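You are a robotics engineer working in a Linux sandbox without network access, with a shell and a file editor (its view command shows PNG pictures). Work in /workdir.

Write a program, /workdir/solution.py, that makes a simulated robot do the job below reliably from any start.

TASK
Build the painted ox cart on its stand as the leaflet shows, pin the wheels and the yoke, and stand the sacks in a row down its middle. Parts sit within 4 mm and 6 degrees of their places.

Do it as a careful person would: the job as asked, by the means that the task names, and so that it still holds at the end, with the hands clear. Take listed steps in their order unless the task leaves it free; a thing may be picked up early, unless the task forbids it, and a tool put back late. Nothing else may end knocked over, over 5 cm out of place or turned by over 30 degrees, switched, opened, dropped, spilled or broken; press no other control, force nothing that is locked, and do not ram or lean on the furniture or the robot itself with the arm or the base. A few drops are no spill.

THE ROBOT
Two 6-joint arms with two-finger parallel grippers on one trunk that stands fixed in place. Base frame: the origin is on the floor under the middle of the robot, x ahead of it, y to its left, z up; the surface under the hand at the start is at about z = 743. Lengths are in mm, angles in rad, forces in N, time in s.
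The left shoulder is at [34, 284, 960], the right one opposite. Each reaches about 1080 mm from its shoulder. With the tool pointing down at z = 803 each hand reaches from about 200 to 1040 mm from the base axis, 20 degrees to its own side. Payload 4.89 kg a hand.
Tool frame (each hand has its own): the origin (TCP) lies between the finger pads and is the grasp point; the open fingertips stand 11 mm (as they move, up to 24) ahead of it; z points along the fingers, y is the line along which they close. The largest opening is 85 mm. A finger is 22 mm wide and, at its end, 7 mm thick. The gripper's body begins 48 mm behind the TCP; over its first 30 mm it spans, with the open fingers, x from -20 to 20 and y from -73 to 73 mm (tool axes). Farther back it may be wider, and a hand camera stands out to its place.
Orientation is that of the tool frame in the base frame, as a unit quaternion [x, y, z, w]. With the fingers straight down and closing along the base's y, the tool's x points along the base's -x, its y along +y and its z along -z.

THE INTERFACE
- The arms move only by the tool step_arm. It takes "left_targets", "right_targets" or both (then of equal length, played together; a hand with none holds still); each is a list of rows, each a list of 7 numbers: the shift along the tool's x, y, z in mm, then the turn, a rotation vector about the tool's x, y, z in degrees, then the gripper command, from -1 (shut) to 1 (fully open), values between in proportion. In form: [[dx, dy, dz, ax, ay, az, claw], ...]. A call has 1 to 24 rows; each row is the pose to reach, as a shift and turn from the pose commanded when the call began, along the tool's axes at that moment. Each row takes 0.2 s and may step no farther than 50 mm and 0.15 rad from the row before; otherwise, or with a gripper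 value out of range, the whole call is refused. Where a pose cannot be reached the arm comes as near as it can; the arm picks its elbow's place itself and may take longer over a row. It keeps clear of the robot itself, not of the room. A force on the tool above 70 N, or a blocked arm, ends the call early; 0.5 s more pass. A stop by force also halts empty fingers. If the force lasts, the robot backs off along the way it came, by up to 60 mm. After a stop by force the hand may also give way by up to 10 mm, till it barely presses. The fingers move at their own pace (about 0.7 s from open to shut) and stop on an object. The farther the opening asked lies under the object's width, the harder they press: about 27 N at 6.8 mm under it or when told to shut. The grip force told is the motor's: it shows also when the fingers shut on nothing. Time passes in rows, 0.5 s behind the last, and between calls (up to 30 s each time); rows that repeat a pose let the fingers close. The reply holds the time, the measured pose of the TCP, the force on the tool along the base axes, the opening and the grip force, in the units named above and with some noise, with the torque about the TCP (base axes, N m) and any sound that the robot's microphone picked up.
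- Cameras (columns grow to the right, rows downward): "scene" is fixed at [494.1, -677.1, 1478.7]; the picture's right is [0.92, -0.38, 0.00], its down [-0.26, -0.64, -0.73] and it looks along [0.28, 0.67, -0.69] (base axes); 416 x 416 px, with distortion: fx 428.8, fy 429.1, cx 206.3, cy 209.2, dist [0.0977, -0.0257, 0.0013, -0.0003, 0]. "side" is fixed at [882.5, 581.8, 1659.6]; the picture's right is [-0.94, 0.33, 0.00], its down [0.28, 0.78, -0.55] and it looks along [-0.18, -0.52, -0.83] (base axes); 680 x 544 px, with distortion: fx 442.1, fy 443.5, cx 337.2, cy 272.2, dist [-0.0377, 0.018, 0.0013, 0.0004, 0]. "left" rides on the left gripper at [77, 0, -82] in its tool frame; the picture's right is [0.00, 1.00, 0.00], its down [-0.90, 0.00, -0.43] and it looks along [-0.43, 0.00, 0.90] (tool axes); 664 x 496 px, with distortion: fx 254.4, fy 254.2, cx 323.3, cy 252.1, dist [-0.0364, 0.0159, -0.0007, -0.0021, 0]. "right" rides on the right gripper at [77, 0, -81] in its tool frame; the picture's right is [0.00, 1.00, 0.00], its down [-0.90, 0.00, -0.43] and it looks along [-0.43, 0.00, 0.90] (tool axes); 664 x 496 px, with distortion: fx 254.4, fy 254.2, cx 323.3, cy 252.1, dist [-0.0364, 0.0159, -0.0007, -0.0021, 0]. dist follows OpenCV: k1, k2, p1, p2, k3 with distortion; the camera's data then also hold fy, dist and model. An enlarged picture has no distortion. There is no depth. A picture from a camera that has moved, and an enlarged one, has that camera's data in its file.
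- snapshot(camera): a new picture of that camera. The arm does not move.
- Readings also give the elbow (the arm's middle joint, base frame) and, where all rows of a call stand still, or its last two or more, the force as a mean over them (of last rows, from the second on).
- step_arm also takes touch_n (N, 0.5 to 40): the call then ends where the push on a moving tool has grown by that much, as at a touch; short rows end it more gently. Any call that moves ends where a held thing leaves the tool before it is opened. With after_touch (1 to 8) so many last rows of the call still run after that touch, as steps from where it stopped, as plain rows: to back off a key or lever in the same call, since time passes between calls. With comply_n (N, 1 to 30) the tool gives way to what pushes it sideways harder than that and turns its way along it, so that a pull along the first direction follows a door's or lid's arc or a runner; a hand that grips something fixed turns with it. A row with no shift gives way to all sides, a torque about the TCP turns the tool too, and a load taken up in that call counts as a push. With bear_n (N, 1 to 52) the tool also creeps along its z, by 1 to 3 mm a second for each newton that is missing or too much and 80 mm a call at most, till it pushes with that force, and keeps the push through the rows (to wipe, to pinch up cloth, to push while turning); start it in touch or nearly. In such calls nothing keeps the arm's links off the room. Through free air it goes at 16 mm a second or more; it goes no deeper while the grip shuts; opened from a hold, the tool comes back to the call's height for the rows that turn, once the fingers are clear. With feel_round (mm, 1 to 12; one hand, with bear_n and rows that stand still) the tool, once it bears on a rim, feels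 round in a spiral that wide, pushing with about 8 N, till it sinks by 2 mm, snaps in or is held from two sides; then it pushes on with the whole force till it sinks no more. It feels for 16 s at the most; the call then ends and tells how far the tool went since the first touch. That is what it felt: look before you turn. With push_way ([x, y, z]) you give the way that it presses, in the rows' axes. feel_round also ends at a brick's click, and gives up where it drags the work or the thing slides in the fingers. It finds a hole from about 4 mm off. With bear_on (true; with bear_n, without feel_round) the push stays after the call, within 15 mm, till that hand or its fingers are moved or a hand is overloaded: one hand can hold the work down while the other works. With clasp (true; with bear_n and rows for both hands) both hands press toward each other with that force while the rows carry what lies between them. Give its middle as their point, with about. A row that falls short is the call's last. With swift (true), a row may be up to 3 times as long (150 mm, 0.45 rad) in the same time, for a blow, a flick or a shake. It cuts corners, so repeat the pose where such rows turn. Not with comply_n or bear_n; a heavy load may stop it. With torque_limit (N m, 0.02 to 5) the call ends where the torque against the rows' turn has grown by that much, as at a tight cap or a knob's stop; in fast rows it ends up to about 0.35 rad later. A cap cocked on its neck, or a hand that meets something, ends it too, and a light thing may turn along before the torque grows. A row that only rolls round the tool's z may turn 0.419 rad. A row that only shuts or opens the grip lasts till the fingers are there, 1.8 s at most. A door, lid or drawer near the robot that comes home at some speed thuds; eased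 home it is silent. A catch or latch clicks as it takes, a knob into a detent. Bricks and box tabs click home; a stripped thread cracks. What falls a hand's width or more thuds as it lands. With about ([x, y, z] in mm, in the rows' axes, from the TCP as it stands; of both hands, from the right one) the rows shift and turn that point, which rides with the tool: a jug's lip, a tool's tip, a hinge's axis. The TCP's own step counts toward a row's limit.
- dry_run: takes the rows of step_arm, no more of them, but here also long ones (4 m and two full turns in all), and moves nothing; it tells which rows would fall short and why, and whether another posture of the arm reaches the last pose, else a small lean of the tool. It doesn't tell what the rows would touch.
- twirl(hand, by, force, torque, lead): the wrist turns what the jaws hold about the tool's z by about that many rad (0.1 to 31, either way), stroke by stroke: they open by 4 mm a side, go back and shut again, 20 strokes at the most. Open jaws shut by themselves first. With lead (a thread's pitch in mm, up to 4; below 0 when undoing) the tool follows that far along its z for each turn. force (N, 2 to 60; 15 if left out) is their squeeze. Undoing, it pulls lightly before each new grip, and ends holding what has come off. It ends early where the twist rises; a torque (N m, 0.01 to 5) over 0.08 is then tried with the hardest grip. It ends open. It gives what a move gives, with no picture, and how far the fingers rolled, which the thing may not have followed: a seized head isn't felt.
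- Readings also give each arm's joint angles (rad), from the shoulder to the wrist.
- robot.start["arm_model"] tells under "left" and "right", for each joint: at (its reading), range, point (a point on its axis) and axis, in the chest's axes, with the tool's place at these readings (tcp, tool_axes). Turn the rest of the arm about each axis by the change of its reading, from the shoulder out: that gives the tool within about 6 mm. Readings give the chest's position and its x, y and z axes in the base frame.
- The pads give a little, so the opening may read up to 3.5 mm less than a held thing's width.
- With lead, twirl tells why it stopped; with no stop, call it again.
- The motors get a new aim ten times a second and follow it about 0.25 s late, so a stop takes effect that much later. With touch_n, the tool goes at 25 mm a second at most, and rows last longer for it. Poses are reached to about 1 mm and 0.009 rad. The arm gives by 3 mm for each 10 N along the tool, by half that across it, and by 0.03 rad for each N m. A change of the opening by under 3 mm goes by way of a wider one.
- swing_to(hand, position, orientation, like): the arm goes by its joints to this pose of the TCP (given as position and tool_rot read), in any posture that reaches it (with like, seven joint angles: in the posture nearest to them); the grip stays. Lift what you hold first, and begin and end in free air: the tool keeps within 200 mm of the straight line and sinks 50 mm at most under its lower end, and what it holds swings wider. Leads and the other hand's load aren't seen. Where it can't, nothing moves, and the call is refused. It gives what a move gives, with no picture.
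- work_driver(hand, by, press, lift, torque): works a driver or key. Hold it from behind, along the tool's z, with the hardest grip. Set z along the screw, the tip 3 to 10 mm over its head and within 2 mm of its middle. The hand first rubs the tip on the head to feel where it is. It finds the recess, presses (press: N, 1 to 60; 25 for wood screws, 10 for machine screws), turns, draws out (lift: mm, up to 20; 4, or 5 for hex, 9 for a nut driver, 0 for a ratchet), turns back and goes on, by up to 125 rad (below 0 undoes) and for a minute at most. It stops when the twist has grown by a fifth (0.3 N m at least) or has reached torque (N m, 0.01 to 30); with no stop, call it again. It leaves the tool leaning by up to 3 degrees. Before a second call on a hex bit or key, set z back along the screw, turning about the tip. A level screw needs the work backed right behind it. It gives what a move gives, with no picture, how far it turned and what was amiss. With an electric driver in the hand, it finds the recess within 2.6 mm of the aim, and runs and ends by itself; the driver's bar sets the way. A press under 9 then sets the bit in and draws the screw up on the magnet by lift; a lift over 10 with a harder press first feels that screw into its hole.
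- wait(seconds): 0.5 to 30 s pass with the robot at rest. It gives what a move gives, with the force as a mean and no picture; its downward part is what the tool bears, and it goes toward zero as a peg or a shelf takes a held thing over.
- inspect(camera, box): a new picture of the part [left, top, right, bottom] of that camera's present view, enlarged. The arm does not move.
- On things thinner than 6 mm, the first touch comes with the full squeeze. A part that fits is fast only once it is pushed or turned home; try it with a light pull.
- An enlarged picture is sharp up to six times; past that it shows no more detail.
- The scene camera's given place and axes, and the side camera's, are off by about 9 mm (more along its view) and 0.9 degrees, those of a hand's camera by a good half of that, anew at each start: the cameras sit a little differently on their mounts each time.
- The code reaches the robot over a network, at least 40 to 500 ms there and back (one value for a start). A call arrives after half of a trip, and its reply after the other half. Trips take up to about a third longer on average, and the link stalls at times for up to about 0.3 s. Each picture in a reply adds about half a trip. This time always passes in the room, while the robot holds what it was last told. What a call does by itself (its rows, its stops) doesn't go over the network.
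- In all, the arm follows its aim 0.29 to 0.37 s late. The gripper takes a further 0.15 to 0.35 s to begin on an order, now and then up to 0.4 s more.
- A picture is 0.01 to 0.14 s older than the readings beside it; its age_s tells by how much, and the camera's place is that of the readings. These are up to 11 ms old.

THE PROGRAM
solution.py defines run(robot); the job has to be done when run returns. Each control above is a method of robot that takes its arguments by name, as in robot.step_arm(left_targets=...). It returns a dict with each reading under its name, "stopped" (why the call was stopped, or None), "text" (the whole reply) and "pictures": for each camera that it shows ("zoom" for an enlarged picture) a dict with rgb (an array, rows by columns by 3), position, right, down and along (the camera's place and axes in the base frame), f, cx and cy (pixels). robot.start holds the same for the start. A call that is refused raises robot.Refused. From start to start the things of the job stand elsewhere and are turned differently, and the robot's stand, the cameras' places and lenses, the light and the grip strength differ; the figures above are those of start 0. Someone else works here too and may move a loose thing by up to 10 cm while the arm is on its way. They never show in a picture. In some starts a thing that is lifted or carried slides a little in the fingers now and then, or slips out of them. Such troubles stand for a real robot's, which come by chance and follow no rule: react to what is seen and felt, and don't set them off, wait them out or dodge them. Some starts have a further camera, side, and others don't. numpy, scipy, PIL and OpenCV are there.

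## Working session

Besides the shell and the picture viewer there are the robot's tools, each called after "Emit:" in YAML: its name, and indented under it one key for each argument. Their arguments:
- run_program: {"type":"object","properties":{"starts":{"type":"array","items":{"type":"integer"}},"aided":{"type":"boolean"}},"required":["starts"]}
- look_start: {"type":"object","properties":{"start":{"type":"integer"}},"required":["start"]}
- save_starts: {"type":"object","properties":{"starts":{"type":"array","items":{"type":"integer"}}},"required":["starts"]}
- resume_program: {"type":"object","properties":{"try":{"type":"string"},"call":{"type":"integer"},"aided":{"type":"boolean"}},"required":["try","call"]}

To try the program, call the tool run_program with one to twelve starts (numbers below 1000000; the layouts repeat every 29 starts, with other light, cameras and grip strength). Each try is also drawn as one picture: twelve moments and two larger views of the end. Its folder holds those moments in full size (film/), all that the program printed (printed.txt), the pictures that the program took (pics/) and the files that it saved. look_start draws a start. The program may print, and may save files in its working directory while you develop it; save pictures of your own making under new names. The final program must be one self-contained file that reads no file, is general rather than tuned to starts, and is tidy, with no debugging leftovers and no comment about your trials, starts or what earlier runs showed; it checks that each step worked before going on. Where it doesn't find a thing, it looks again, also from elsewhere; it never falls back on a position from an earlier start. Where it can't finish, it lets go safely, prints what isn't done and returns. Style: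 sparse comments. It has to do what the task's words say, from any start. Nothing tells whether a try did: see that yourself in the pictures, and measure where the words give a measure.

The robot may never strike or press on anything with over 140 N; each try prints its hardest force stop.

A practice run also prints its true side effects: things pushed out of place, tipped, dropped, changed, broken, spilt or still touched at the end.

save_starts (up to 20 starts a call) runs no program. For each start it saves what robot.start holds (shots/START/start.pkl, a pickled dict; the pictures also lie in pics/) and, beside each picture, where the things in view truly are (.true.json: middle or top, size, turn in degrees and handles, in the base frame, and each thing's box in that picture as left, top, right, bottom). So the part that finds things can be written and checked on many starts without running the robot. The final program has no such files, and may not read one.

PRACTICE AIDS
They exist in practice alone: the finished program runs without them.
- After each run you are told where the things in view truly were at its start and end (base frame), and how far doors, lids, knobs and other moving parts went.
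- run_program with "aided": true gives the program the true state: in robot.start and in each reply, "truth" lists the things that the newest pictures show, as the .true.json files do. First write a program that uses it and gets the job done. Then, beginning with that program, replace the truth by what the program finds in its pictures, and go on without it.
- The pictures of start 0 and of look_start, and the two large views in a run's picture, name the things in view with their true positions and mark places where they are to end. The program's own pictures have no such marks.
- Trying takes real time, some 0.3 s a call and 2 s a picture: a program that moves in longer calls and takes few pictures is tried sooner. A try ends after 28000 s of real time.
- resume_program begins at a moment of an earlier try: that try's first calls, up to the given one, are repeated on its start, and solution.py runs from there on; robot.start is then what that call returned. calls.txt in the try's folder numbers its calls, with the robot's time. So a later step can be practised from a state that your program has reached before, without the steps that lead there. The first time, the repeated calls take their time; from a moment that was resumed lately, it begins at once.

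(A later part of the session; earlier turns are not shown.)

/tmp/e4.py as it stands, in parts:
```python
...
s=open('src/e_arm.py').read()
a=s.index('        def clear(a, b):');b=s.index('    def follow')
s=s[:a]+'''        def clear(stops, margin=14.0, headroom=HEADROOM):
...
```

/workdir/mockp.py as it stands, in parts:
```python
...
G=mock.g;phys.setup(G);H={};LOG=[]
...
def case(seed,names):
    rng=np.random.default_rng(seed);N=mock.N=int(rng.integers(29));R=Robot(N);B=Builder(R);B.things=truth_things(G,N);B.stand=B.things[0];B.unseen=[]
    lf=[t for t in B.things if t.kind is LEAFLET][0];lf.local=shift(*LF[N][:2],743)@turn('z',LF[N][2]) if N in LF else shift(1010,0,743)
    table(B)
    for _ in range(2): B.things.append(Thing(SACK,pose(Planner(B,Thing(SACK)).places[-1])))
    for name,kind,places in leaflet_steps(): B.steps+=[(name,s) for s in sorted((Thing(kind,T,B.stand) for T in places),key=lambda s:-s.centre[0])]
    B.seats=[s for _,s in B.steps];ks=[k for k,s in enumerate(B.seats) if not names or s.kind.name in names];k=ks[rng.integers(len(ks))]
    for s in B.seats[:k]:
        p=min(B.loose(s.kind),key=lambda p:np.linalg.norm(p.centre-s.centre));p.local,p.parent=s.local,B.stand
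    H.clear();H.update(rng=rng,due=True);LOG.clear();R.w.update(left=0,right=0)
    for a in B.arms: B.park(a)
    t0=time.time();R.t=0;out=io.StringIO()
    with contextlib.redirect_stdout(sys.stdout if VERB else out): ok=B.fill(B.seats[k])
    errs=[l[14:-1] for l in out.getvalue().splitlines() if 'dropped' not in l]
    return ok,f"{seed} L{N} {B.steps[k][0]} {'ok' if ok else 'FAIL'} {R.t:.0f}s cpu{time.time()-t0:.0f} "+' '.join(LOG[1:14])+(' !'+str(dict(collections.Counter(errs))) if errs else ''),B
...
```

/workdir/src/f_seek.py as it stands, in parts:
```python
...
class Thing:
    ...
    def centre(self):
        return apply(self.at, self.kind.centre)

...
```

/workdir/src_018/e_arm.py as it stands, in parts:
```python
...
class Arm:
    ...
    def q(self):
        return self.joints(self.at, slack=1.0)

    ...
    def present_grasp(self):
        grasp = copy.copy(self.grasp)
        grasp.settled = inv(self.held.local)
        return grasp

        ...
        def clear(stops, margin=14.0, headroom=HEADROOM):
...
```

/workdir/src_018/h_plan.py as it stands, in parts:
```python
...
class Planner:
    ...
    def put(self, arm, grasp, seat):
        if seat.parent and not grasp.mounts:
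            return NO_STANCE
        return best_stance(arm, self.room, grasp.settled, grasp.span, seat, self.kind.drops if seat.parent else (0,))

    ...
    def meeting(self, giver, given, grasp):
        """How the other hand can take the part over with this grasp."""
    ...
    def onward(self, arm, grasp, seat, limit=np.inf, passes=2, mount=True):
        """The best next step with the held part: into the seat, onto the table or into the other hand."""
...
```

Emit:
run_program:
  starts: [200,201,202,203,204,205,206,207,208,209,210,211]
  aided: true

```text
start 200: the program ran to its end; ended at 47 s after 20 calls; force stops 0; side effects: none; picture: runs/019_start200/film.png
truly, at the start (base frame, mm): cart stand middle [833.0, 115.0, 803.0], turned -93.0 degrees; painted wheel middle [814.0, 415.0, 816.0], turned 6.0 degrees; brass pin middle [624.0, 186.0, 749.0], turned 33.0 degrees; cart side middle [821.0, 312.0, 791.0], turned 5.0 degrees; cart gate middle [720.0, 349.0, 794.0], turned -85.0 degrees; painted wheel middle [880.0, -185.0, 816.0], turned -147.0 degrees; brass pin middle [540.0, -121.0, 749.0], turned 116.0 degrees; cart side middle [823.0, -100.0, 791.0], turned 33.0 degrees; cart gate middle [766.0, -192.0, 794.0], turned -57.0 degrees; grooved stake middle [661.0, 419.0, 801.0], turned -85.0 degrees; grooved stake middle [674.0, 269.0, 801.0], turned -85.0 degrees; grooved stake middle [681.0, -158.0, 801.0], turned 123.0 degrees; grooved stake middle [764.0, -283.0, 801.0], turned 123.0 degrees; ox yoke middle [588.0, 441.0, 756.0], turned -86.0 degrees; brass pin middle [716.0, 544.0, 749.0], turned 63.0 degrees; little coffee sack middle [570.0, -51.0, 784.0], turned 89.0 degrees
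truly, at the end (base frame, mm): cart stand middle [833.0, 115.0, 803.0], turned -93.0 degrees; painted wheel middle [814.0, 415.0, 816.0], turned 6.0 degrees; brass pin middle [624.0, 186.0, 749.0], turned 33.0 degrees; cart side middle [821.0, 312.0, 791.0], turned 5.0 degrees; cart gate middle [720.0, 349.0, 794.0], turned -85.0 degrees; painted wheel middle [880.0, -185.0, 816.0], turned -147.0 degrees; brass pin middle [540.0, -121.0, 749.0], turned 116.0 degrees; cart side middle [823.0, -100.0, 791.0], turned 33.0 degrees; cart gate middle [766.0, -192.0, 794.0], turned -57.0 degrees; grooved stake middle [661.0, 419.0, 801.0], turned -85.0 degrees; grooved stake middle [674.0, 269.0, 801.0], turned -85.0 degrees; grooved stake middle [681.0, -158.0, 801.0], turned 123.0 degrees; grooved stake middle [764.0, -283.0, 801.0], turned 123.0 degrees; ox yoke middle [588.0, 441.0, 756.0], turned -86.0 degrees; brass pin middle [716.0, 544.0, 749.0], turned 63.0 degrees; little coffee sack middle [570.0, -51.0, 784.0], turned 89.0 degrees
survey 20 calls [('leaflet', 1), ('pin', 3), ('rack', 2), ('sack', 3), ('stand', 1), ('yoke', 1)]

start 201: the program ran to its end; ended at 45 s after 20 calls; force stops 0; side effects: none; picture: runs/019_start201/film.png
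truly, at the start (base frame, mm): cart stand middle [784.0, 27.0, 803.0], turned -89.0 degrees; painted wheel middle [832.0, 312.0, 816.0], turned 1.0 degrees; brass pin middle [590.0, 188.0, 749.0], turned -31.0 degrees; cart side middle [830.0, 210.0, 791.0], turned 0.0 degrees; cart gate middle [732.0, 255.0, 794.0], turned -90.0 degrees; painted wheel middle [823.0, -259.0, 816.0], turned 179.0 degrees; brass pin middle [671.0, -223.0, 770.0], turned -90.0 degrees; cart side middle [822.0, -157.0, 791.0], turned 0.0 degrees; cart gate middle [724.0, -201.0, 794.0], turned -90.0 degrees; grooved stake middle [680.0, 330.0, 801.0], turned -90.0 degrees; grooved stake middle [680.0, 180.0, 801.0], turned -90.0 degrees; grooved stake middle [672.0, -126.0, 801.0], turned 90.0 degrees; grooved stake middle [671.0, -276.0, 801.0], turned 90.0 degrees; ox yoke middle [623.0, 338.0, 756.0], turned -95.0 degrees; brass pin middle [922.0, 183.0, 749.0], turned -150.0 degrees; little coffee sack middle [556.0, 21.0, 784.0], turned 74.0 degrees
truly, at the end (base frame, mm): cart stand middle [784.0, 27.0, 803.0], turned -89.0 degrees; painted wheel middle [832.0, 312.0, 816.0], turned 1.0 degrees; brass pin middle [590.0, 188.0, 749.0], turned -31.0 degrees; cart side middle [830.0, 210.0, 791.0], turned 0.0 degrees; cart gate middle [732.0, 255.0, 794.0], turned -90.0 degrees; painted wheel middle [823.0, -259.0, 816.0], turned 179.0 degrees; brass pin middle [671.0, -223.0, 770.0], turned -90.0 degrees; cart side middle [822.0, -157.0, 791.0], turned 0.0 degrees; cart gate middle [724.0, -201.0, 794.0], turned -90.0 degrees; grooved stake middle [680.0, 330.0, 801.0], turned -90.0 degrees; grooved stake middle [680.0, 180.0, 801.0], turned -90.0 degrees; grooved stake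 middle [672.0, -126.0, 801.0], turned 90.0 degrees; grooved stake middle [671.0, -276.0, 801.0], turned 90.0 degrees; ox yoke middle [623.0, 338.0, 756.0], turned -95.0 degrees; brass pin middle [922.0, 183.0, 749.0], turned -150.0 degrees; little coffee sack middle [556.0, 21.0, 784.0], turned 74.0 degrees
survey 20 calls [('leaflet', 1), ('pin', 3), ('rack', 2), ('sack', 3), ('stand', 1), ('yoke', 1)]

start 202: the program ran to its end; ended at 42 s after 20 calls; force stops 0; side effects: none; picture: runs/019_start202/film.png
truly, at the start (base frame, mm): cart stand middle [737.0, -39.0, 803.0], turned -88.0 degrees; painted wheel middle [844.0, 260.0, 816.0], turned 0.0 degrees; brass pin middle [603.0, 140.0, 749.0], turned -26.0 degrees; cart side middle [842.0, 157.0, 791.0], turned 0.0 degrees; cart gate middle [744.0, 203.0, 794.0], turned -90.0 degrees; painted wheel middle [840.0, -357.0, 816.0], turned 178.0 degrees; brass pin middle [690.0, -318.0, 770.0], turned -91.0 degrees; cart side middle [841.0, -255.0, 791.0], turned -1.0 degrees; cart gate middle [742.0, -297.0, 794.0], turned -91.0 degrees; grooved stake middle [692.0, 278.0, 801.0], turned -90.0 degrees; grooved stake middle [692.0, 128.0, 801.0], turned -90.0 degrees; grooved stake middle [692.0, -221.0, 801.0], turned 89.0 degrees; grooved stake middle [689.0, -371.0, 801.0], turned 89.0 degrees; ox yoke middle [782.0, 427.0, 756.0], turned -153.0 degrees; brass pin middle [925.0, -93.0, 749.0], turned 39.0 degrees; little coffee sack middle [585.0, -206.0, 784.0], turned -118.0 degrees
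truly, at the end (base frame, mm): cart stand middle [737.0, -39.0, 803.0], turned -88.0 degrees; painted wheel middle [844.0, 260.0, 816.0], turned 0.0 degrees; brass pin middle [603.0, 140.0, 749.0], turned -26.0 degrees; cart side middle [842.0, 157.0, 791.0], turned 0.0 degrees; cart gate middle [744.0, 203.0, 794.0], turned -90.0 degrees; painted wheel middle [840.0, -357.0, 816.0], turned 178.0 degrees; brass pin middle [690.0, -318.0, 770.0], turned -91.0 degrees; cart side middle [841.0, -255.0, 791.0], turned -1.0 degrees; cart gate middle [742.0, -297.0, 794.0], turned -91.0 degrees; grooved stake middle [692.0, 278.0, 801.0], turned -90.0 degrees; grooved stake middle [692.0, 128.0, 801.0], turned -90.0 degrees; grooved stake middle [692.0, -221.0, 801.0], turned 89.0 degrees; grooved stake middle [689.0, -371.0, 801.0], turned 89.0 degrees; ox yoke middle [782.0, 427.0, 756.0], turned -153.0 degrees; brass pin middle [925.0, -93.0, 749.0], turned 39.0 degrees; little coffee sack middle [585.0, -206.0, 784.0], turned -118.0 degrees
survey 20 calls [('leaflet', 1), ('pin', 3), ('rack', 2), ('sack', 3), ('stand', 1), ('yoke', 1)]

start 203: the program ran to its end; ended at 45 s after 20 calls; force stops 0; side effects: none; picture: runs/019_start203/film.png
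truly, at the start (base frame, mm): cart stand middle [795.0, 16.0, 803.0], turned -98.0 degrees; painted wheel middle [822.0, 320.0, 816.0], turned -2.0 degrees; brass pin middle [551.0, -50.0, 749.0], turned 172.0 degrees; cart side middle [815.0, 218.0, 791.0], turned -3.0 degrees; cart gate middle [720.0, 267.0, 794.0], turned -93.0 degrees; painted wheel middle [830.0, -349.0, 816.0], turned 158.0 degrees; brass pin middle [702.0, -261.0, 770.0], turned -111.0 degrees; cart side middle [866.0, -253.0, 791.0], turned -21.0 degrees; cart gate middle [758.0, -260.0, 794.0], turned -111.0 degrees; grooved stake middle [671.0, 345.0, 801.0], turned -93.0 degrees; grooved stake middle [664.0, 195.0, 801.0], turned -93.0 degrees; grooved stake middle [737.0, -171.0, 801.0], turned 69.0 degrees; grooved stake middle [682.0, -311.0, 801.0], turned 69.0 degrees; ox yoke middle [864.0, 436.0, 756.0], turned 6.0 degrees; brass pin middle [722.0, 407.0, 749.0], turned 59.0 degrees; little coffee sack middle [594.0, -163.0, 784.0], turned -52.0 degrees
truly, at the end (base frame, mm): cart stand middle [795.0, 16.0, 803.0], turned -98.0 degrees; painted wheel middle [822.0, 320.0, 816.0], turned -2.0 degrees; brass pin middle [551.0, -50.0, 749.0], turned 172.0 degrees; cart side middle [815.0, 218.0, 791.0], turned -3.0 degrees; cart gate middle [720.0, 267.0, 794.0], turned -93.0 degrees; painted wheel middle [830.0, -349.0, 816.0], turned 158.0 degrees; brass pin middle [702.0, -261.0, 770.0], turned -111.0 degrees; cart side middle [866.0, -253.0, 791.0], turned -21.0 degrees; cart gate middle [758.0, -260.0, 794.0], turned -111.0 degrees; grooved stake middle [671.0, 345.0, 801.0], turned -93.0 degrees; grooved stake middle [664.0, 195.0, 801.0], turned -93.0 degrees; grooved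 stake middle [737.0, -171.0, 801.0], turned 69.0 degrees; grooved stake middle [682.0, -311.0, 801.0], turned 69.0 degrees; ox yoke middle [864.0, 436.0, 756.0], turned 6.0 degrees; brass pin middle [722.0, 407.0, 749.0], turned 59.0 degrees; little coffee sack middle [594.0, -163.0, 784.0], turned -52.0 degrees
survey 20 calls [('leaflet', 1), ('pin', 3), ('rack', 2), ('sack', 3), ('stand', 1), ('yoke', 1)]

start 204: the program ran to its end; ended at 50 s after 20 calls; force stops 0; side effects: none; picture: runs/019_start204/film.png
truly, at the start (base frame, mm): cart stand middle [750.0, 10.0, 803.0], turned -90.0 degrees; painted wheel middle [873.0, 337.0, 816.0], turned -7.0 degrees; brass pin middle [946.0, 121.0, 749.0], turned -175.0 degrees; cart side middle [859.0, 235.0, 791.0], turned -7.0 degrees; cart gate middle [767.0, 293.0, 794.0], turned -97.0 degrees; painted wheel middle [902.0, -304.0, 816.0], turned -169.0 degrees; brass pin middle [747.0, -299.0, 770.0], turned -78.0 degrees; cart side middle [880.0, -204.0, 791.0], turned 12.0 degrees; cart gate middle [793.0, -267.0, 794.0], turned -78.0 degrees; grooved stake middle [725.0, 374.0, 801.0], turned -97.0 degrees; grooved stake middle [706.0, 225.0, 801.0], turned -97.0 degrees; grooved stake middle [727.0, -204.0, 801.0], turned 102.0 degrees; grooved stake middle [757.0, -351.0, 801.0], turned 102.0 degrees; ox yoke middle [568.0, 147.0, 756.0], turned -80.0 degrees; brass pin middle [949.0, 46.0, 749.0], turned 33.0 degrees; little coffee sack middle [658.0, -182.0, 784.0], turned 172.0 degrees
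truly, at the end (base frame, mm): cart stand middle [750.0, 10.0, 803.0], turned -90.0 degrees; painted wheel middle [873.0, 337.0, 816.0], turned -7.0 degrees; brass pin middle [946.0, 121.0, 749.0], turned -175.0 degrees; cart side middle [859.0, 235.0, 791.0], turned -7.0 degrees; cart gate middle [767.0, 293.0, 794.0], turned -97.0 degrees; painted wheel middle [902.0, -304.0, 816.0], turned -169.0 degrees; brass pin middle [747.0, -299.0, 770.0], turned -78.0 degrees; cart side middle [880.0, -204.0, 791.0], turned 12.0 degrees; cart gate middle [793.0, -267.0, 794.0], turned -78.0 degrees; grooved stake middle [725.0, 374.0, 801.0], turned -97.0 degrees; grooved stake middle [706.0, 225.0, 801.0], turned -97.0 degrees; grooved stake middle [727.0, -204.0, 801.0], turned 102.0 degrees; grooved stake middle [757.0, -351.0, 801.0], turned 102.0 degrees; ox yoke middle [568.0, 147.0, 756.0], turned -80.0 degrees; brass pin middle [949.0, 46.0, 749.0], turned 33.0 degrees; little coffee sack middle [658.0, -182.0, 784.0], turned 172.0 degrees
survey 20 calls [('leaflet', 1), ('pin', 3), ('rack', 2), ('sack', 3), ('stand', 1), ('yoke', 1)]

start 205: the program ran to its end; ended at 50 s after 20 calls; force stops 0; side effects: none; picture: runs/019_start205/film.png
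truly, at the start (base frame, mm): cart stand middle [768.0, 1.0, 803.0], turned -88.0 degrees; painted wheel middle [842.0, 349.0, 816.0], turned 19.0 degrees; brass pin middle [576.0, 101.0, 749.0], turned 40.0 degrees; cart side middle [873.0, 251.0, 791.0], turned 18.0 degrees; cart gate middle [766.0, 263.0, 794.0], turned -72.0 degrees; painted wheel middle [857.0, -325.0, 816.0], turned 177.0 degrees; brass pin middle [550.0, -233.0, 749.0], turned 142.0 degrees; cart side middle [860.0, -223.0, 791.0], turned -2.0 degrees; cart gate middle [760.0, -264.0, 794.0], turned -92.0 degrees; grooved stake middle [693.0, 318.0, 801.0], turned -72.0 degrees; grooved stake middle [740.0, 175.0, 801.0], turned -72.0 degrees; grooved stake middle [712.0, -186.0, 801.0], turned 88.0 degrees; grooved stake middle [705.0, -336.0, 801.0], turned 88.0 degrees; ox yoke middle [606.0, 304.0, 756.0], turned -108.0 degrees; brass pin middle [527.0, 21.0, 749.0], turned 27.0 degrees; little coffee sack middle [597.0, -173.0, 784.0], turned -104.0 degrees
truly, at the end (base frame, mm): cart stand middle [768.0, 1.0, 803.0], turned -88.0 degrees; painted wheel middle [842.0, 349.0, 816.0], turned 19.0 degrees; brass pin middle [576.0, 101.0, 749.0], turned 40.0 degrees; cart side middle [873.0, 251.0, 791.0], turned 18.0 degrees; cart gate middle [766.0, 263.0, 794.0], turned -72.0 degrees; painted wheel middle [857.0, -325.0, 816.0], turned 177.0 degrees; brass pin middle [550.0, -233.0, 749.0], turned 142.0 degrees; cart side middle [860.0, -223.0, 791.0], turned -2.0 degrees; cart gate middle [760.0, -264.0, 794.0], turned -92.0 degrees; grooved stake middle [693.0, 318.0, 801.0], turned -72.0 degrees; grooved stake middle [740.0, 175.0, 801.0], turned -72.0 degrees; grooved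 stake middle [712.0, -186.0, 801.0], turned 88.0 degrees; grooved stake middle [705.0, -336.0, 801.0], turned 88.0 degrees; ox yoke middle [606.0, 304.0, 756.0], turned -108.0 degrees; brass pin middle [527.0, 21.0, 749.0], turned 27.0 degrees; little coffee sack middle [597.0, -173.0, 784.0], turned -104.0 degrees
survey 20 calls [('leaflet', 1), ('pin', 3), ('rack', 2), ('sack', 3), ('stand', 1), ('yoke', 1)]

start 206: the program ran to its end; ended at 43 s after 20 calls; force stops 0; side effects: none; picture: runs/019_start206/film.png
truly, at the start (base frame, mm): cart stand middle [785.0, -46.0, 803.0], turned -92.0 degrees; painted wheel middle [831.0, 277.0, 816.0], turned 0.0 degrees; brass pin middle [821.0, 101.0, 749.0], turned 93.0 degrees; cart side middle [829.0, 175.0, 791.0], turned 0.0 degrees; cart gate middle [731.0, 221.0, 794.0], turned -90.0 degrees; painted wheel middle [858.0, -370.0, 816.0], turned 174.0 degrees; brass pin middle [710.0, -322.0, 770.0], turned -95.0 degrees; cart side middle [865.0, -268.0, 791.0], turned -5.0 degrees; cart gate middle [764.0, -304.0, 794.0], turned -95.0 degrees; grooved stake middle [680.0, 296.0, 801.0], turned -90.0 degrees; grooved stake middle [679.0, 146.0, 801.0], turned -90.0 degrees; grooved stake middle [719.0, -225.0, 801.0], turned 85.0 degrees; grooved stake middle [705.0, -374.0, 801.0], turned 85.0 degrees; ox yoke middle [591.0, 126.0, 756.0], turned 82.0 degrees; brass pin middle [923.0, 179.0, 749.0], turned 177.0 degrees; little coffee sack middle [587.0, -47.0, 784.0], turned 72.0 degrees
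truly, at the end (base frame, mm): cart stand middle [785.0, -46.0, 803.0], turned -92.0 degrees; painted wheel middle [831.0, 277.0, 816.0], turned 0.0 degrees; brass pin middle [821.0, 101.0, 749.0], turned 93.0 degrees; cart side middle [829.0, 175.0, 791.0], turned 0.0 degrees; cart gate middle [731.0, 221.0, 794.0], turned -90.0 degrees; painted wheel middle [858.0, -370.0, 816.0], turned 174.0 degrees; brass pin middle [710.0, -322.0, 770.0], turned -95.0 degrees; cart side middle [865.0, -268.0, 791.0], turned -5.0 degrees; cart gate middle [764.0, -304.0, 794.0], turned -95.0 degrees; grooved stake middle [680.0, 296.0, 801.0], turned -90.0 degrees; grooved stake middle [679.0, 146.0, 801.0], turned -90.0 degrees; grooved stake middle [719.0, -225.0, 801.0], turned 85.0 degrees; grooved stake middle [705.0, -374.0, 801.0], turned 85.0 degrees; ox yoke middle [591.0, 126.0, 756.0], turned 82.0 degrees; brass pin middle [923.0, 179.0, 749.0], turned 177.0 degrees; little coffee sack middle [587.0, -47.0, 784.0], turned 72.0 degrees
survey 20 calls [('leaflet', 1), ('pin', 3), ('rack', 2), ('sack', 3), ('stand', 1), ('yoke', 1)]

start 207: the program ran to its end; ended at 48 s after 20 calls; force stops 0; side effects: none; picture: runs/019_start207/film.png
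truly, at the start (base frame, mm): cart stand middle [781.0, -33.0, 803.0], turned -88.0 degrees; painted wheel middle [869.0, 290.0, 816.0], turned -7.0 degrees; brass pin middle [608.0, 165.0, 749.0], turned 100.0 degrees; cart side middle [854.0, 189.0, 791.0], turned -8.0 degrees; cart gate middle [763.0, 247.0, 794.0], turned -98.0 degrees; painted wheel middle [911.0, -344.0, 816.0], turned -156.0 degrees; brass pin middle [758.0, -376.0, 770.0], turned -65.0 degrees; cart side middle [866.0, -252.0, 791.0], turned 25.0 degrees; cart gate middle [796.0, -334.0, 794.0], turned -65.0 degrees; grooved stake middle [721.0, 328.0, 801.0], turned -98.0 degrees; grooved stake middle [701.0, 179.0, 801.0], turned -98.0 degrees; grooved stake middle [717.0, -288.0, 801.0], turned 115.0 degrees; grooved stake middle [781.0, -424.0, 801.0], turned 115.0 degrees; ox yoke middle [574.0, -9.0, 756.0], turned -87.0 degrees; brass pin middle [631.0, 248.0, 749.0], turned -25.0 degrees; little coffee sack middle [612.0, -219.0, 784.0], turned 172.0 degrees
truly, at the end (base frame, mm): cart stand middle [781.0, -33.0, 803.0], turned -88.0 degrees; painted wheel middle [869.0, 290.0, 816.0], turned -7.0 degrees; brass pin middle [608.0, 165.0, 749.0], turned 100.0 degrees; cart side middle [854.0, 189.0, 791.0], turned -8.0 degrees; cart gate middle [763.0, 247.0, 794.0], turned -98.0 degrees; painted wheel middle [911.0, -344.0, 816.0], turned -156.0 degrees; brass pin middle [758.0, -376.0, 770.0], turned -65.0 degrees; cart side middle [866.0, -252.0, 791.0], turned 25.0 degrees; cart gate middle [796.0, -334.0, 794.0], turned -65.0 degrees; grooved stake middle [721.0, 328.0, 801.0], turned -98.0 degrees; grooved stake middle [701.0, 179.0, 801.0], turned -98.0 degrees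; grooved stake middle [717.0, -288.0, 801.0], turned 115.0 degrees; grooved stake middle [781.0, -424.0, 801.0], turned 115.0 degrees; ox yoke middle [574.0, -9.0, 756.0], turned -87.0 degrees; brass pin middle [631.0, 248.0, 749.0], turned -25.0 degrees; little coffee sack middle [612.0, -219.0, 784.0], turned 172.0 degrees
survey 20 calls [('leaflet', 1), ('pin', 3), ('rack', 2), ('sack', 3), ('stand', 1), ('yoke', 1)]

start 208: the program ran to its end; ended at 42 s after 20 calls; force stops 0; side effects: none; picture: runs/019_start208/film.png
truly, at the start (base frame, mm): cart stand middle [773.0, -23.0, 803.0], turned -89.0 degrees; painted wheel middle [831.0, 260.0, 816.0], turned 1.0 degrees; brass pin middle [752.0, 320.0, 749.0], turned 107.0 degrees; cart side middle [831.0, 157.0, 791.0], turned 1.0 degrees; cart gate middle [732.0, 201.0, 794.0], turned -89.0 degrees; painted wheel middle [824.0, -325.0, 816.0], turned -172.0 degrees; brass pin middle [669.0, -313.0, 770.0], turned -81.0 degrees; cart side middle [807.0, -224.0, 791.0], turned 9.0 degrees; cart gate middle [717.0, -283.0, 794.0], turned -81.0 degrees; grooved stake middle [680.0, 275.0, 801.0], turned -89.0 degrees; grooved stake middle [681.0, 125.0, 801.0], turned -89.0 degrees; grooved stake middle [654.0, -217.0, 801.0], turned 99.0 degrees; grooved stake middle [677.0, -365.0, 801.0], turned 99.0 degrees; ox yoke middle [581.0, 239.0, 756.0], turned -123.0 degrees; brass pin middle [584.0, 86.0, 749.0], turned 86.0 degrees; little coffee sack middle [574.0, 3.0, 784.0], turned -158.0 degrees
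truly, at the end (base frame, mm): cart stand middle [773.0, -23.0, 803.0], turned -89.0 degrees; painted wheel middle [831.0, 260.0, 816.0], turned 1.0 degrees; brass pin middle [752.0, 320.0, 749.0], turned 107.0 degrees; cart side middle [831.0, 157.0, 791.0], turned 1.0 degrees; cart gate middle [732.0, 201.0, 794.0], turned -89.0 degrees; painted wheel middle [824.0, -325.0, 816.0], turned -172.0 degrees; brass pin middle [669.0, -313.0, 770.0], turned -81.0 degrees; cart side middle [807.0, -224.0, 791.0], turned 9.0 degrees; cart gate middle [717.0, -283.0, 794.0], turned -81.0 degrees; grooved stake middle [680.0, 275.0, 801.0], turned -89.0 degrees; grooved stake middle [681.0, 125.0, 801.0], turned -89.0 degrees; grooved stake middle [654.0, -217.0, 801.0], turned 99.0 degrees; grooved stake middle [677.0, -365.0, 801.0], turned 99.0 degrees; ox yoke middle [581.0, 239.0, 756.0], turned -123.0 degrees; brass pin middle [584.0, 86.0, 749.0], turned 86.0 degrees; little coffee sack middle [574.0, 3.0, 784.0], turned -158.0 degrees
survey 20 calls [('leaflet', 1), ('pin', 3), ('rack', 2), ('sack', 3), ('stand', 1), ('yoke', 1)]

start 209: the program ran to its end; ended at 48 s after 20 calls; force stops 0; side effects: none; picture: runs/019_start209/film.png
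truly, at the start (base frame, mm): cart stand middle [750.0, 110.0, 803.0], turned -90.0 degrees; painted wheel middle [832.0, 412.0, 816.0], turned 1.0 degrees; brass pin middle [699.0, 492.0, 749.0], turned 123.0 degrees; cart side middle [830.0, 310.0, 791.0], turned 0.0 degrees; cart gate middle [732.0, 355.0, 794.0], turned -90.0 degrees; painted wheel middle [875.0, -212.0, 816.0], turned 179.0 degrees; brass pin middle [724.0, -174.0, 770.0], turned -91.0 degrees; cart side middle [875.0, -109.0, 791.0], turned -1.0 degrees; cart gate middle [777.0, -153.0, 794.0], turned -91.0 degrees; grooved stake middle [680.0, 430.0, 801.0], turned -90.0 degrees; grooved stake middle [680.0, 280.0, 801.0], turned -90.0 degrees; grooved stake middle [726.0, -77.0, 801.0], turned 89.0 degrees; grooved stake middle [723.0, -227.0, 801.0], turned 89.0 degrees; ox yoke middle [594.0, 403.0, 756.0], turned -106.0 degrees; brass pin middle [718.0, 242.0, 749.0], turned 75.0 degrees; little coffee sack middle [544.0, 159.0, 784.0], turned 111.0 degrees
truly, at the end (base frame, mm): cart stand middle [750.0, 110.0, 803.0], turned -90.0 degrees; painted wheel middle [832.0, 412.0, 816.0], turned 1.0 degrees; brass pin middle [699.0, 492.0, 749.0], turned 123.0 degrees; cart side middle [830.0, 310.0, 791.0], turned 0.0 degrees; cart gate middle [732.0, 355.0, 794.0], turned -90.0 degrees; painted wheel middle [875.0, -212.0, 816.0], turned 179.0 degrees; brass pin middle [724.0, -174.0, 770.0], turned -91.0 degrees; cart side middle [875.0, -109.0, 791.0], turned -1.0 degrees; cart gate middle [777.0, -153.0, 794.0], turned -91.0 degrees; grooved stake middle [680.0, 430.0, 801.0], turned -90.0 degrees; grooved stake middle [680.0, 280.0, 801.0], turned -90.0 degrees; grooved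 stake middle [726.0, -77.0, 801.0], turned 89.0 degrees; grooved stake middle [723.0, -227.0, 801.0], turned 89.0 degrees; ox yoke middle [594.0, 403.0, 756.0], turned -106.0 degrees; brass pin middle [718.0, 242.0, 749.0], turned 75.0 degrees; little coffee sack middle [544.0, 159.0, 784.0], turned 111.0 degrees
survey 20 calls [('leaflet', 1), ('pin', 3), ('rack', 2), ('sack', 3), ('stand', 1), ('yoke', 1)]

start 210: the program ran to its end; ended at 46 s after 20 calls; force stops 0; side effects: none; picture: runs/019_start210/film.png
truly, at the start (base frame, mm): cart stand middle [796.0, 52.0, 803.0], turned -87.0 degrees; painted wheel middle [835.0, 383.0, 816.0], turned -3.0 degrees; brass pin middle [606.0, 3.0, 749.0], turned -87.0 degrees; cart side middle [827.0, 281.0, 791.0], turned -4.0 degrees; cart gate middle [732.0, 332.0, 794.0], turned -94.0 degrees; painted wheel middle [894.0, -253.0, 816.0], turned -172.0 degrees; brass pin middle [739.0, -240.0, 770.0], turned -82.0 degrees; cart side middle [878.0, -152.0, 791.0], turned 8.0 degrees; cart gate middle [788.0, -210.0, 794.0], turned -82.0 degrees; grooved stake middle [684.0, 410.0, 801.0], turned -94.0 degrees; grooved stake middle [675.0, 260.0, 801.0], turned -94.0 degrees; grooved stake middle [725.0, -144.0, 801.0], turned 98.0 degrees; grooved stake middle [747.0, -292.0, 801.0], turned 98.0 degrees; ox yoke middle [588.0, 423.0, 756.0], turned 105.0 degrees; brass pin middle [872.0, 196.0, 749.0], turned 75.0 degrees; little coffee sack middle [596.0, -117.0, 784.0], turned 17.0 degrees
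truly, at the end (base frame, mm): cart stand middle [796.0, 52.0, 803.0], turned -87.0 degrees; painted wheel middle [835.0, 383.0, 816.0], turned -3.0 degrees; brass pin middle [606.0, 3.0, 749.0], turned -87.0 degrees; cart side middle [827.0, 281.0, 791.0], turned -4.0 degrees; cart gate middle [732.0, 332.0, 794.0], turned -94.0 degrees; painted wheel middle [894.0, -253.0, 816.0], turned -172.0 degrees; brass pin middle [739.0, -240.0, 770.0], turned -82.0 degrees; cart side middle [878.0, -152.0, 791.0], turned 8.0 degrees; cart gate middle [788.0, -210.0, 794.0], turned -82.0 degrees; grooved stake middle [684.0, 410.0, 801.0], turned -94.0 degrees; grooved stake middle [675.0, 260.0, 801.0], turned -94.0 degrees; grooved stake middle [725.0, -144.0, 801.0], turned 98.0 degrees; grooved stake middle [747.0, -292.0, 801.0], turned 98.0 degrees; ox yoke middle [588.0, 423.0, 756.0], turned 105.0 degrees; brass pin middle [872.0, 196.0, 749.0], turned 75.0 degrees; little coffee sack middle [596.0, -117.0, 784.0], turned 17.0 degrees
survey 20 calls [('leaflet', 1), ('pin', 3), ('rack', 2), ('sack', 3), ('stand', 1), ('yoke', 1)]

start 211: the program ran to its end; ended at 50 s after 20 calls; force stops 0; side effects: none; picture: runs/019_start211/film.png
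truly, at the start (base frame, mm): cart stand middle [799.0, 13.0, 803.0], turned -91.0 degrees; painted wheel middle [866.0, 331.0, 816.0], turned 3.0 degrees; brass pin middle [551.0, 226.0, 749.0], turned -79.0 degrees; cart side middle [869.0, 229.0, 791.0], turned 3.0 degrees; cart gate middle [769.0, 269.0, 794.0], turned -87.0 degrees; painted wheel middle [870.0, -289.0, 816.0], turned 174.0 degrees; brass pin middle [722.0, -240.0, 770.0], turned -95.0 degrees; cart side middle [878.0, -187.0, 791.0], turned -5.0 degrees; cart gate middle [776.0, -223.0, 794.0], turned -95.0 degrees; grooved stake middle [714.0, 342.0, 801.0], turned -87.0 degrees; grooved stake middle [720.0, 192.0, 801.0], turned -87.0 degrees; grooved stake middle [731.0, -144.0, 801.0], turned 85.0 degrees; grooved stake middle [717.0, -293.0, 801.0], turned 85.0 degrees; ox yoke middle [619.0, 233.0, 756.0], turned -91.0 degrees; brass pin middle [566.0, 153.0, 749.0], turned 80.0 degrees; little coffee sack middle [582.0, 57.0, 784.0], turned 117.0 degrees
truly, at the end (base frame, mm): cart stand middle [799.0, 13.0, 803.0], turned -91.0 degrees; painted wheel middle [866.0, 331.0, 816.0], turned 3.0 degrees; brass pin middle [551.0, 226.0, 749.0], turned -79.0 degrees; cart side middle [869.0, 229.0, 791.0], turned 3.0 degrees; cart gate middle [769.0, 269.0, 794.0], turned -87.0 degrees; painted wheel middle [870.0, -289.0, 816.0], turned 174.0 degrees; brass pin middle [722.0, -240.0, 770.0], turned -95.0 degrees; cart side middle [878.0, -187.0, 791.0], turned -5.0 degrees; cart gate middle [776.0, -223.0, 794.0], turned -95.0 degrees; grooved stake middle [714.0, 342.0, 801.0], turned -87.0 degrees; grooved stake middle [720.0, 192.0, 801.0], turned -87.0 degrees; grooved stake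 middle [731.0, -144.0, 801.0], turned 85.0 degrees; grooved stake middle [717.0, -293.0, 801.0], turned 85.0 degrees; ox yoke middle [619.0, 233.0, 756.0], turned -91.0 degrees; brass pin middle [566.0, 153.0, 749.0], turned 80.0 degrees; little coffee sack middle [582.0, 57.0, 784.0], turned 117.0 degrees
survey 20 calls [('leaflet', 1), ('pin', 3), ('rack', 2), ('sack', 3), ('stand', 1), ('yoke', 1)]
```

```bash
cd /workdir; cat > /tmp/m.py <<'E'
import glob,re
for f in sorted(glob.glob('runs/01[89]_*/notes.txt')):
    L=[l for l in open(f) if l.startswith('20 ')]
    num=lambda s:list(map(float,re.findall(r'-?\d+\.?\d*',s)))
    lg=[max(num(l.split('large')[1])) for l in L if ' large ' in l]
    fu=[num(l.split('furniture')[1])[:13] for l in L if ' furniture ' in l]
    tb=[num(l.split('table')[1])[:9] for l in L if ' table ' in l]
    sd={}
    for l in L:
        if ' seed ' in l: w=l.split();q=num(l.split('] [')[1]);sd.setdefault(w[3],[]).append(q[0] if q else 0)
    print(f[5:17],lg,fu and [fu[0][k] for k in(0,1,7)],tb and tb[0][-1],{k:sorted(v)[::-1][:{'yoke':2}.get(k,4)] for k,v in sd.items()})
E
python3 /tmp/m.py | tr -d "',"; cat phys.py | head -30; grep -E " (51[0-9]|52|53|54|55|56)" /tmp/mp500.txt >/dev/null; awk '{print $3,$4}' /tmp/mp500.txt | sort | uniq -c; awk '$5+0>500 || $6+0>500' /tmp/mp500.txt | grep " ok " | cut -c1-260
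```

```text
018_start59/ [0.93 0.29] [] [] {}
018_start60/ [0.91 0.24] [] [] {}
018_start61/ [0.89 0.83 0.83] [0.83 0.85 0.81] 0.85 {yoke: [1.72] sack: [1.31 1.26 1.21 0] pin: [1.49 1.38 0.98 0]}
018_start62/ [0.93 0.88 0.85] [0.84 0.87 0.82] 0.88 {yoke: [1.8] sack: [1.35 1.33 1.3 0] pin: [1.37 1.29 0.97 0]}
018_start63/ [0.91 0.86 0.82] [0.8 0.87 0.75] 0.86 {yoke: [1.69] sack: [1.29 1.23 1.22 0] pin: [1.47 1.46 0.88 0]}
018_start64/ [0.93 0.9 0.85] [0.82 0.84 0.77] 0.86 {yoke: [1.73] sack: [1.37 1.34 1.18 0] pin: [1.52 1.31 0.99 0]}
018_start65/ [0.92 0.83 0.82] [0.81 0.86 0.79] 0.86 {yoke: [1.7] sack: [1.37 1.32 1.31 0] pin: [1.49 1.38 0.86 0]}
018_start66/ [0.92 0.87 0.84] [0.84 0.77 0.82] 0.91 {yoke: [1.75] sack: [1.49 1.39 1.22 0] pin: [1.41 1.33 0.99 0]}
018_start70/ [0.94 0.9 0.89] [0.88 0.84 0.86] 0.89 {yoke: [1.68] sack: [1.4 1.35 1.35 0] pin: [1.43 1.3 1.02 0]}
018_start76/ [0.93 0.86 0.8] [0.85 0.83 0.84] 0.92 {yoke: [1.82] sack: [1.36 1.35 1.34] pin: [1.41 1.41 1.03 0]}
018_start79/ [0.91 0.82 0.81] [0.81 0.78 0.81] 0.91 {yoke: [1.69] sack: [1.36 1.24 1.12] pin: [1.29 0.96 0.92 0]}
018_start85/ [0.91 0.84 0.83] [0.82 0.84 0.79] 0.88 {yoke: [1.65] sack: [1.31 1.3 1.25 0] pin: [1.43 1.03 0.93 0]}
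019_start200 [0.92 0.87 0.85] [0.83 0.84 0.84] 0.87 {yoke: [1.7] sack: [1.39 1.24 1.21 -0.0] pin: [1.37 1.36 1.33 0]}
019_start201 [0.91 0.92 0.85] [0.82 0.88 0.82] 0.89 {yoke: [1.67] sack: [1.39 1.33 1.27 0] pin: [1.44 1.09 1.06 0]}
019_start202 [0.93 0.88 0.87] [0.83 0.86 0.8] 0.87 {yoke: [1.78 1.77] sack: [1.28 1.27 1.25 0] pin: [1.42 1.4 1.02 0]}
019_start203 [0.91 0.83 0.84] [0.77 0.73 0.76] 0.85 {yoke: [1.65] sack: [1.36 1.28 1.25 0] pin: [1.32 1.25 0.98 0]}
019_start204 [0.93 0.82 0.81] [0.83 0.84 0.81] 0.9 {yoke: [1.58] sack: [1.42 1.38 1.26 0] pin: [1.45 1.38 0.94 0]}
019_start205 [0.91 0.81 0.86] [0.81 0.77 0.78] 0.86 {yoke: [1.78] sack: [1.37 1.37 1.25 0] pin: [1.45 1.33 1.02 0]}
019_start206 [0.92 0.83 0.89] [0.85 0.86 0.86] 0.87 {yoke: [1.76] sack: [1.31 1.27 1.19 0] pin: [1.39 1.38 0.96 0]}
019_start207 [0.91 0.88 0.83] [0.82 0.82 0.78] 0.85 {yoke: [1.78] sack: [1.32 1.31 1.24 0] pin: [1.42 1.23 1.03 0]}
019_start208 [0.89 0.83 0.82] [0.78 0.85 0.72] 0.85 {yoke: [1.67] sack: [1.31 1.24 1.21 0] pin: [1.51 1.46 0.95 0]}
019_start209 [0.91 0.83 0.87] [0.81 0.82 0.78] 0.86 {yoke: [1.78 1.77] sack: [1.39 1.26 1.25 0] pin: [1.58 1.28 0.89 0]}
019_start210 [0.91 0.85 0.9] [0.81 0.85 0.83] 0.9 {yoke: [1.75 1.74] sack: [1.36 1.35 1.33 0] pin: [1.49 1.48 0.88 0]}
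019_start211 [0.9 0.85 0.82] [0.8 0.8 0.76] 0.86 {yoke: [1.75] sack: [1.32 1.28 1.2 0] pin: [1.43 1.34 0.91 0]}
"""tiny rigid body drop simulator (dev only)"""
import numpy as np
from scipy.spatial.transform import Rotation
def setup(g):
    globals().update({k:g[k] for k in('signed_distance','apply','pose','depth_in','fill','unit','spread_out')})
_C={}
def body(kind):
    if kind not in _C:
        V=np.unique(kind.mesh.tris.reshape(-1,3).round(2),axis=0);rng=np.random.default_rng(0)
        Q=rng.uniform(kind.mesh.low,kind.mesh.high,(40000,3));d=depth_in(kind.blocks,Q);I=Q[d<0];S=Q[(d<0)&(d>-.7)]
        E=kind.mesh.edges[~kind.mesh.marks];E=np.concatenate([np.linspace(a,b,int(np.linalg.norm(b-a)/6)+2) for a,b in E[:,:2]]);E=E[spread_out(E,min(len(E),120))]
        S=S[spread_out(S,{'wheel':200,'side':150,'gate':120}.get(kind.name,40))]
        c=I.mean(0);r=I-c;J=(r*r).sum(1).mean()*np.eye(3)-r.T@r/len(r)
        _C[kind]=(np.r_[V,E,S]-c,c,J,np.linalg.inv(J))
    return _C[kind]
def drop(kind,T,blocks,v=(0,0,0),w=(0,0,0),mu=.5,zeta=.35,tmax=3.):
    P,c,J,Ji=body(kind);poses,half,rnd=(np.array(k) for k in zip(*blocks));R=T[:3,:3].copy();x=apply(T,c);v=np.array(v,float);w=np.array(w,float)
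    dt=4e-4;rad=np.linalg.norm(P,axis=1).max();om=700.;calm=0;near=None;sub=None
    for it in range(int(tmax/dt)):
        if it%8==0:
            m=2+(np.linalg.norm(v)+np.linalg.norm(w)*rad)*8*dt*1.3
            near=np.flatnonzero(signed_distance(poses,half,rnd,x[None])[:,0]<rad+m);sub=None
            if len(near):
                d=signed_distance(poses[near],half[near],rnd[near],P@R.T+x);k=(d<m);near=near[k.any(1)];sub=P[k.any(0)] if k.any() else None
        a=np.array([0,0,-9810.]);tq=np.zeros(3)
        if sub is not None:
            r=sub@R.T;A=(poses[near],half[near],rnd[near]);d=signed_distance(*A,r+x).min(0);k=d<0
            if k.any():
                r,d=r[k],d[k];n=len(r);Q=r+x
                N=unit(signed_distance(*A,(Q[None]+.01*np.eye(3)[:,None]).reshape(-1,3)).min(0).reshape(3,n).T-d[:,None])
      1 gate FAIL
      6 gate ok
      2 sack FAIL
     10 sack ok
      5 side ok
      1 stake FAIL
     19 stake ok
      3 wheel FAIL
      5 wheel ok
      8 wheel pin
      6 yoke ok
      4 yoke pin
```

```bash
cd /workdir; cat > /tmp/d2.py <<'E'
from mockp import *
import mockp
P=G['Planner'];o=P.onward;mp=P.meeting_place;C=collections.Counter()
def meeting_place(self,*a):
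    r=mp(self,*a);C['place' if r[1] is not None else 'noplace']+=1;return r
P.meeting_place=meeting_place
co=G['Builder'].carry_on
def carry_on(self,arm,seat):
    C.clear();pl=P(self,arm.held);g=arm.present_grasp();s=pl.onward(arm,g,seat)
    print('carry',arm.name,'cost',s.cost,dict(C),'places',np.array(pl.places)[:,:2].round().tolist(),'seat',seat.centre.round())
    print('  put ok:',[(a.name,[(k,round(pl.put(a,x,seat).cost,1)) for k,x in enumerate(seat.kind.grasps) if x.mounts and np.isfinite(pl.put(a,x,seat).cost)]) for a in self.arms])
    print('  meet:',[(k,round(pl.meeting(arm,g,x).cost,1)) for k,x in enumerate(seat.kind.grasps) if x.mounts])
    H['k']=H.get('k',0)+1
    if H['k']>1: raise SystemExit
    co(self,arm,seat)
G['Builder'].carry_on=carry_on
for seed in sys.argv[1:]:
    try: case(int(seed),[])
    except SystemExit: pass
E
sed -i 's/redirect_stdout(sys.stdout if VERB else out)/redirect_stdout(sys.stdout if VERB or os.environ.get("P") else out)/' mockp.py
(P=1 ./py /tmp/d2.py 510 560 > /tmp/o1.txt 2>&1 &); P=1 ./py /tmp/d2.py 534; sleep 5; cat /tmp/o1.txt
```

```text
Trying again: dropped.
carry right cost 50.58953604248897 {'place': 3, 'noplace': 7} places [[854.0, -510.0], [647.0, -530.0], [760.0, -530.0], [628.0, 530.0], [590.0, 430.0], [590.0, 330.0], [722.0, 530.0], [590.0, -450.0]] seat [723.  73. 828.]
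  put ok: [('left', []), ('right', [])]
  meet: [(0, inf), (1, inf), (2, inf), (3, inf), (4, inf), (5, inf), (6, inf), (7, np.float64(4.5)), (8, np.float64(4.5)), (9, inf), (10, inf), (11, inf), (12, np.float64(5.5))]
carry right cost 50.420964002944785 {'noplace': 10, 'place': 2} places [[854.0, -510.0], [647.0, -530.0], [760.0, -530.0], [628.0, 530.0], [590.0, 430.0], [590.0, 330.0], [722.0, 530.0], [590.0, -450.0]] seat [723.  73. 828.]
  put ok: [('left', []), ('right', [])]
  meet: [(0, inf), (1, inf), (2, inf), (3, inf), (4, inf), (5, inf), (6, inf), (7, np.float64(4.9)), (8, np.float64(4.9)), (9, inf), (10, inf), (11, inf), (12, inf)]
Trying again: dropped.
carry left cost inf {'noplace': 14} places [[798.0, -450.0], [722.0, -510.0], [855.0, -530.0], [590.0, -250.0], [855.0, 530.0], [628.0, -530.0], [760.0, 530.0], [855.0, -370.0]] seat [847. 122. 828.]
  put ok: [('left', [(0, np.float64(2.1)), (2, np.float64(0.7)), (3, np.float64(0.7)), (5, np.float64(0.7)), (6, np.float64(0.7))]), ('right', [])]
  meet: [(0, inf), (1, inf), (2, inf), (3, inf), (4, inf), (5, inf), (6, inf), (7, inf), (8, inf), (9, inf), (10, inf), (11, inf), (12, inf)]
carry right cost inf {'noplace': 26} places [[798.0, -450.0], [722.0, -510.0], [855.0, -530.0], [590.0, -250.0], [855.0, 530.0], [628.0, -530.0], [760.0, 530.0], [855.0, -370.0]] seat [847. 122. 828.]
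  put ok: [('left', [(0, np.float64(2.1)), (2, np.float64(0.7)), (3, np.float64(0.7)), (5, np.float64(0.7)), (6, np.float64(0.7))]), ('right', [])]
  meet: [(0, inf), (1, inf), (2, inf), (3, inf), (4, inf), (5, inf), (6, inf), (7, inf), (8, inf), (9, inf), (10, inf), (11, inf), (12, inf)]
Trying again: dropped.
carry left cost 18.982118026972344 {'place': 1} places [[670.0, -470.0], [770.0, -510.0], [630.0, 530.0], [590.0, -530.0], [590.0, -230.0], [730.0, 510.0], [590.0, -410.0], [590.0, 50.0]] seat [867.  84. 828.]
  put ok: [('left', [(0, np.float64(2.0)), (2, np.float64(0.7)), (3, np.float64(0.7)), (5, np.float64(0.7)), (6, np.float64(0.7))]), ('right', [])]
  meet: [(0, np.float64(1.9)), (1, np.float64(1.6)), (2, np.float64(2.1)), (3, np.float64(1.5)), (4, np.float64(1.6)), (5, np.float64(3.0)), (6, np.float64(1.5)), (7, np.float64(1.4)), (8, np.float64(1.7)), (9, np.float64(1.3)), (10, np.float64(1.8)), (11, np.float64(1.9)), (12, np.float64(1.5))]
Trying again: the right arm is in the way.
carry left cost 19.072834961830488 {'place': 1} places [[670.0, -470.0], [770.0, -510.0], [630.0, 530.0], [590.0, -530.0], [590.0, -230.0], [730.0, 510.0], [590.0, -410.0], [590.0, 50.0]] seat [867.  84. 828.]
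  put ok: [('left', [(0, np.float64(2.0)), (2, np.float64(0.7)), (3, np.float64(0.7)), (5, np.float64(0.7)), (6, np.float64(0.7))]), ('right', [])]
  meet: [(0, np.float64(1.9)), (1, np.float64(1.6)), (2, np.float64(2.1)), (3, np.float64(1.5)), (4, np.float64(1.6)), (5, np.float64(3.0)), (6, np.float64(1.5)), (7, np.float64(1.4)), (8, np.float64(1.7)), (9, np.float64(1.3)), (10, np.float64(1.8)), (11, np.float64(1.9)), (12, np.float64(1.5))]
```

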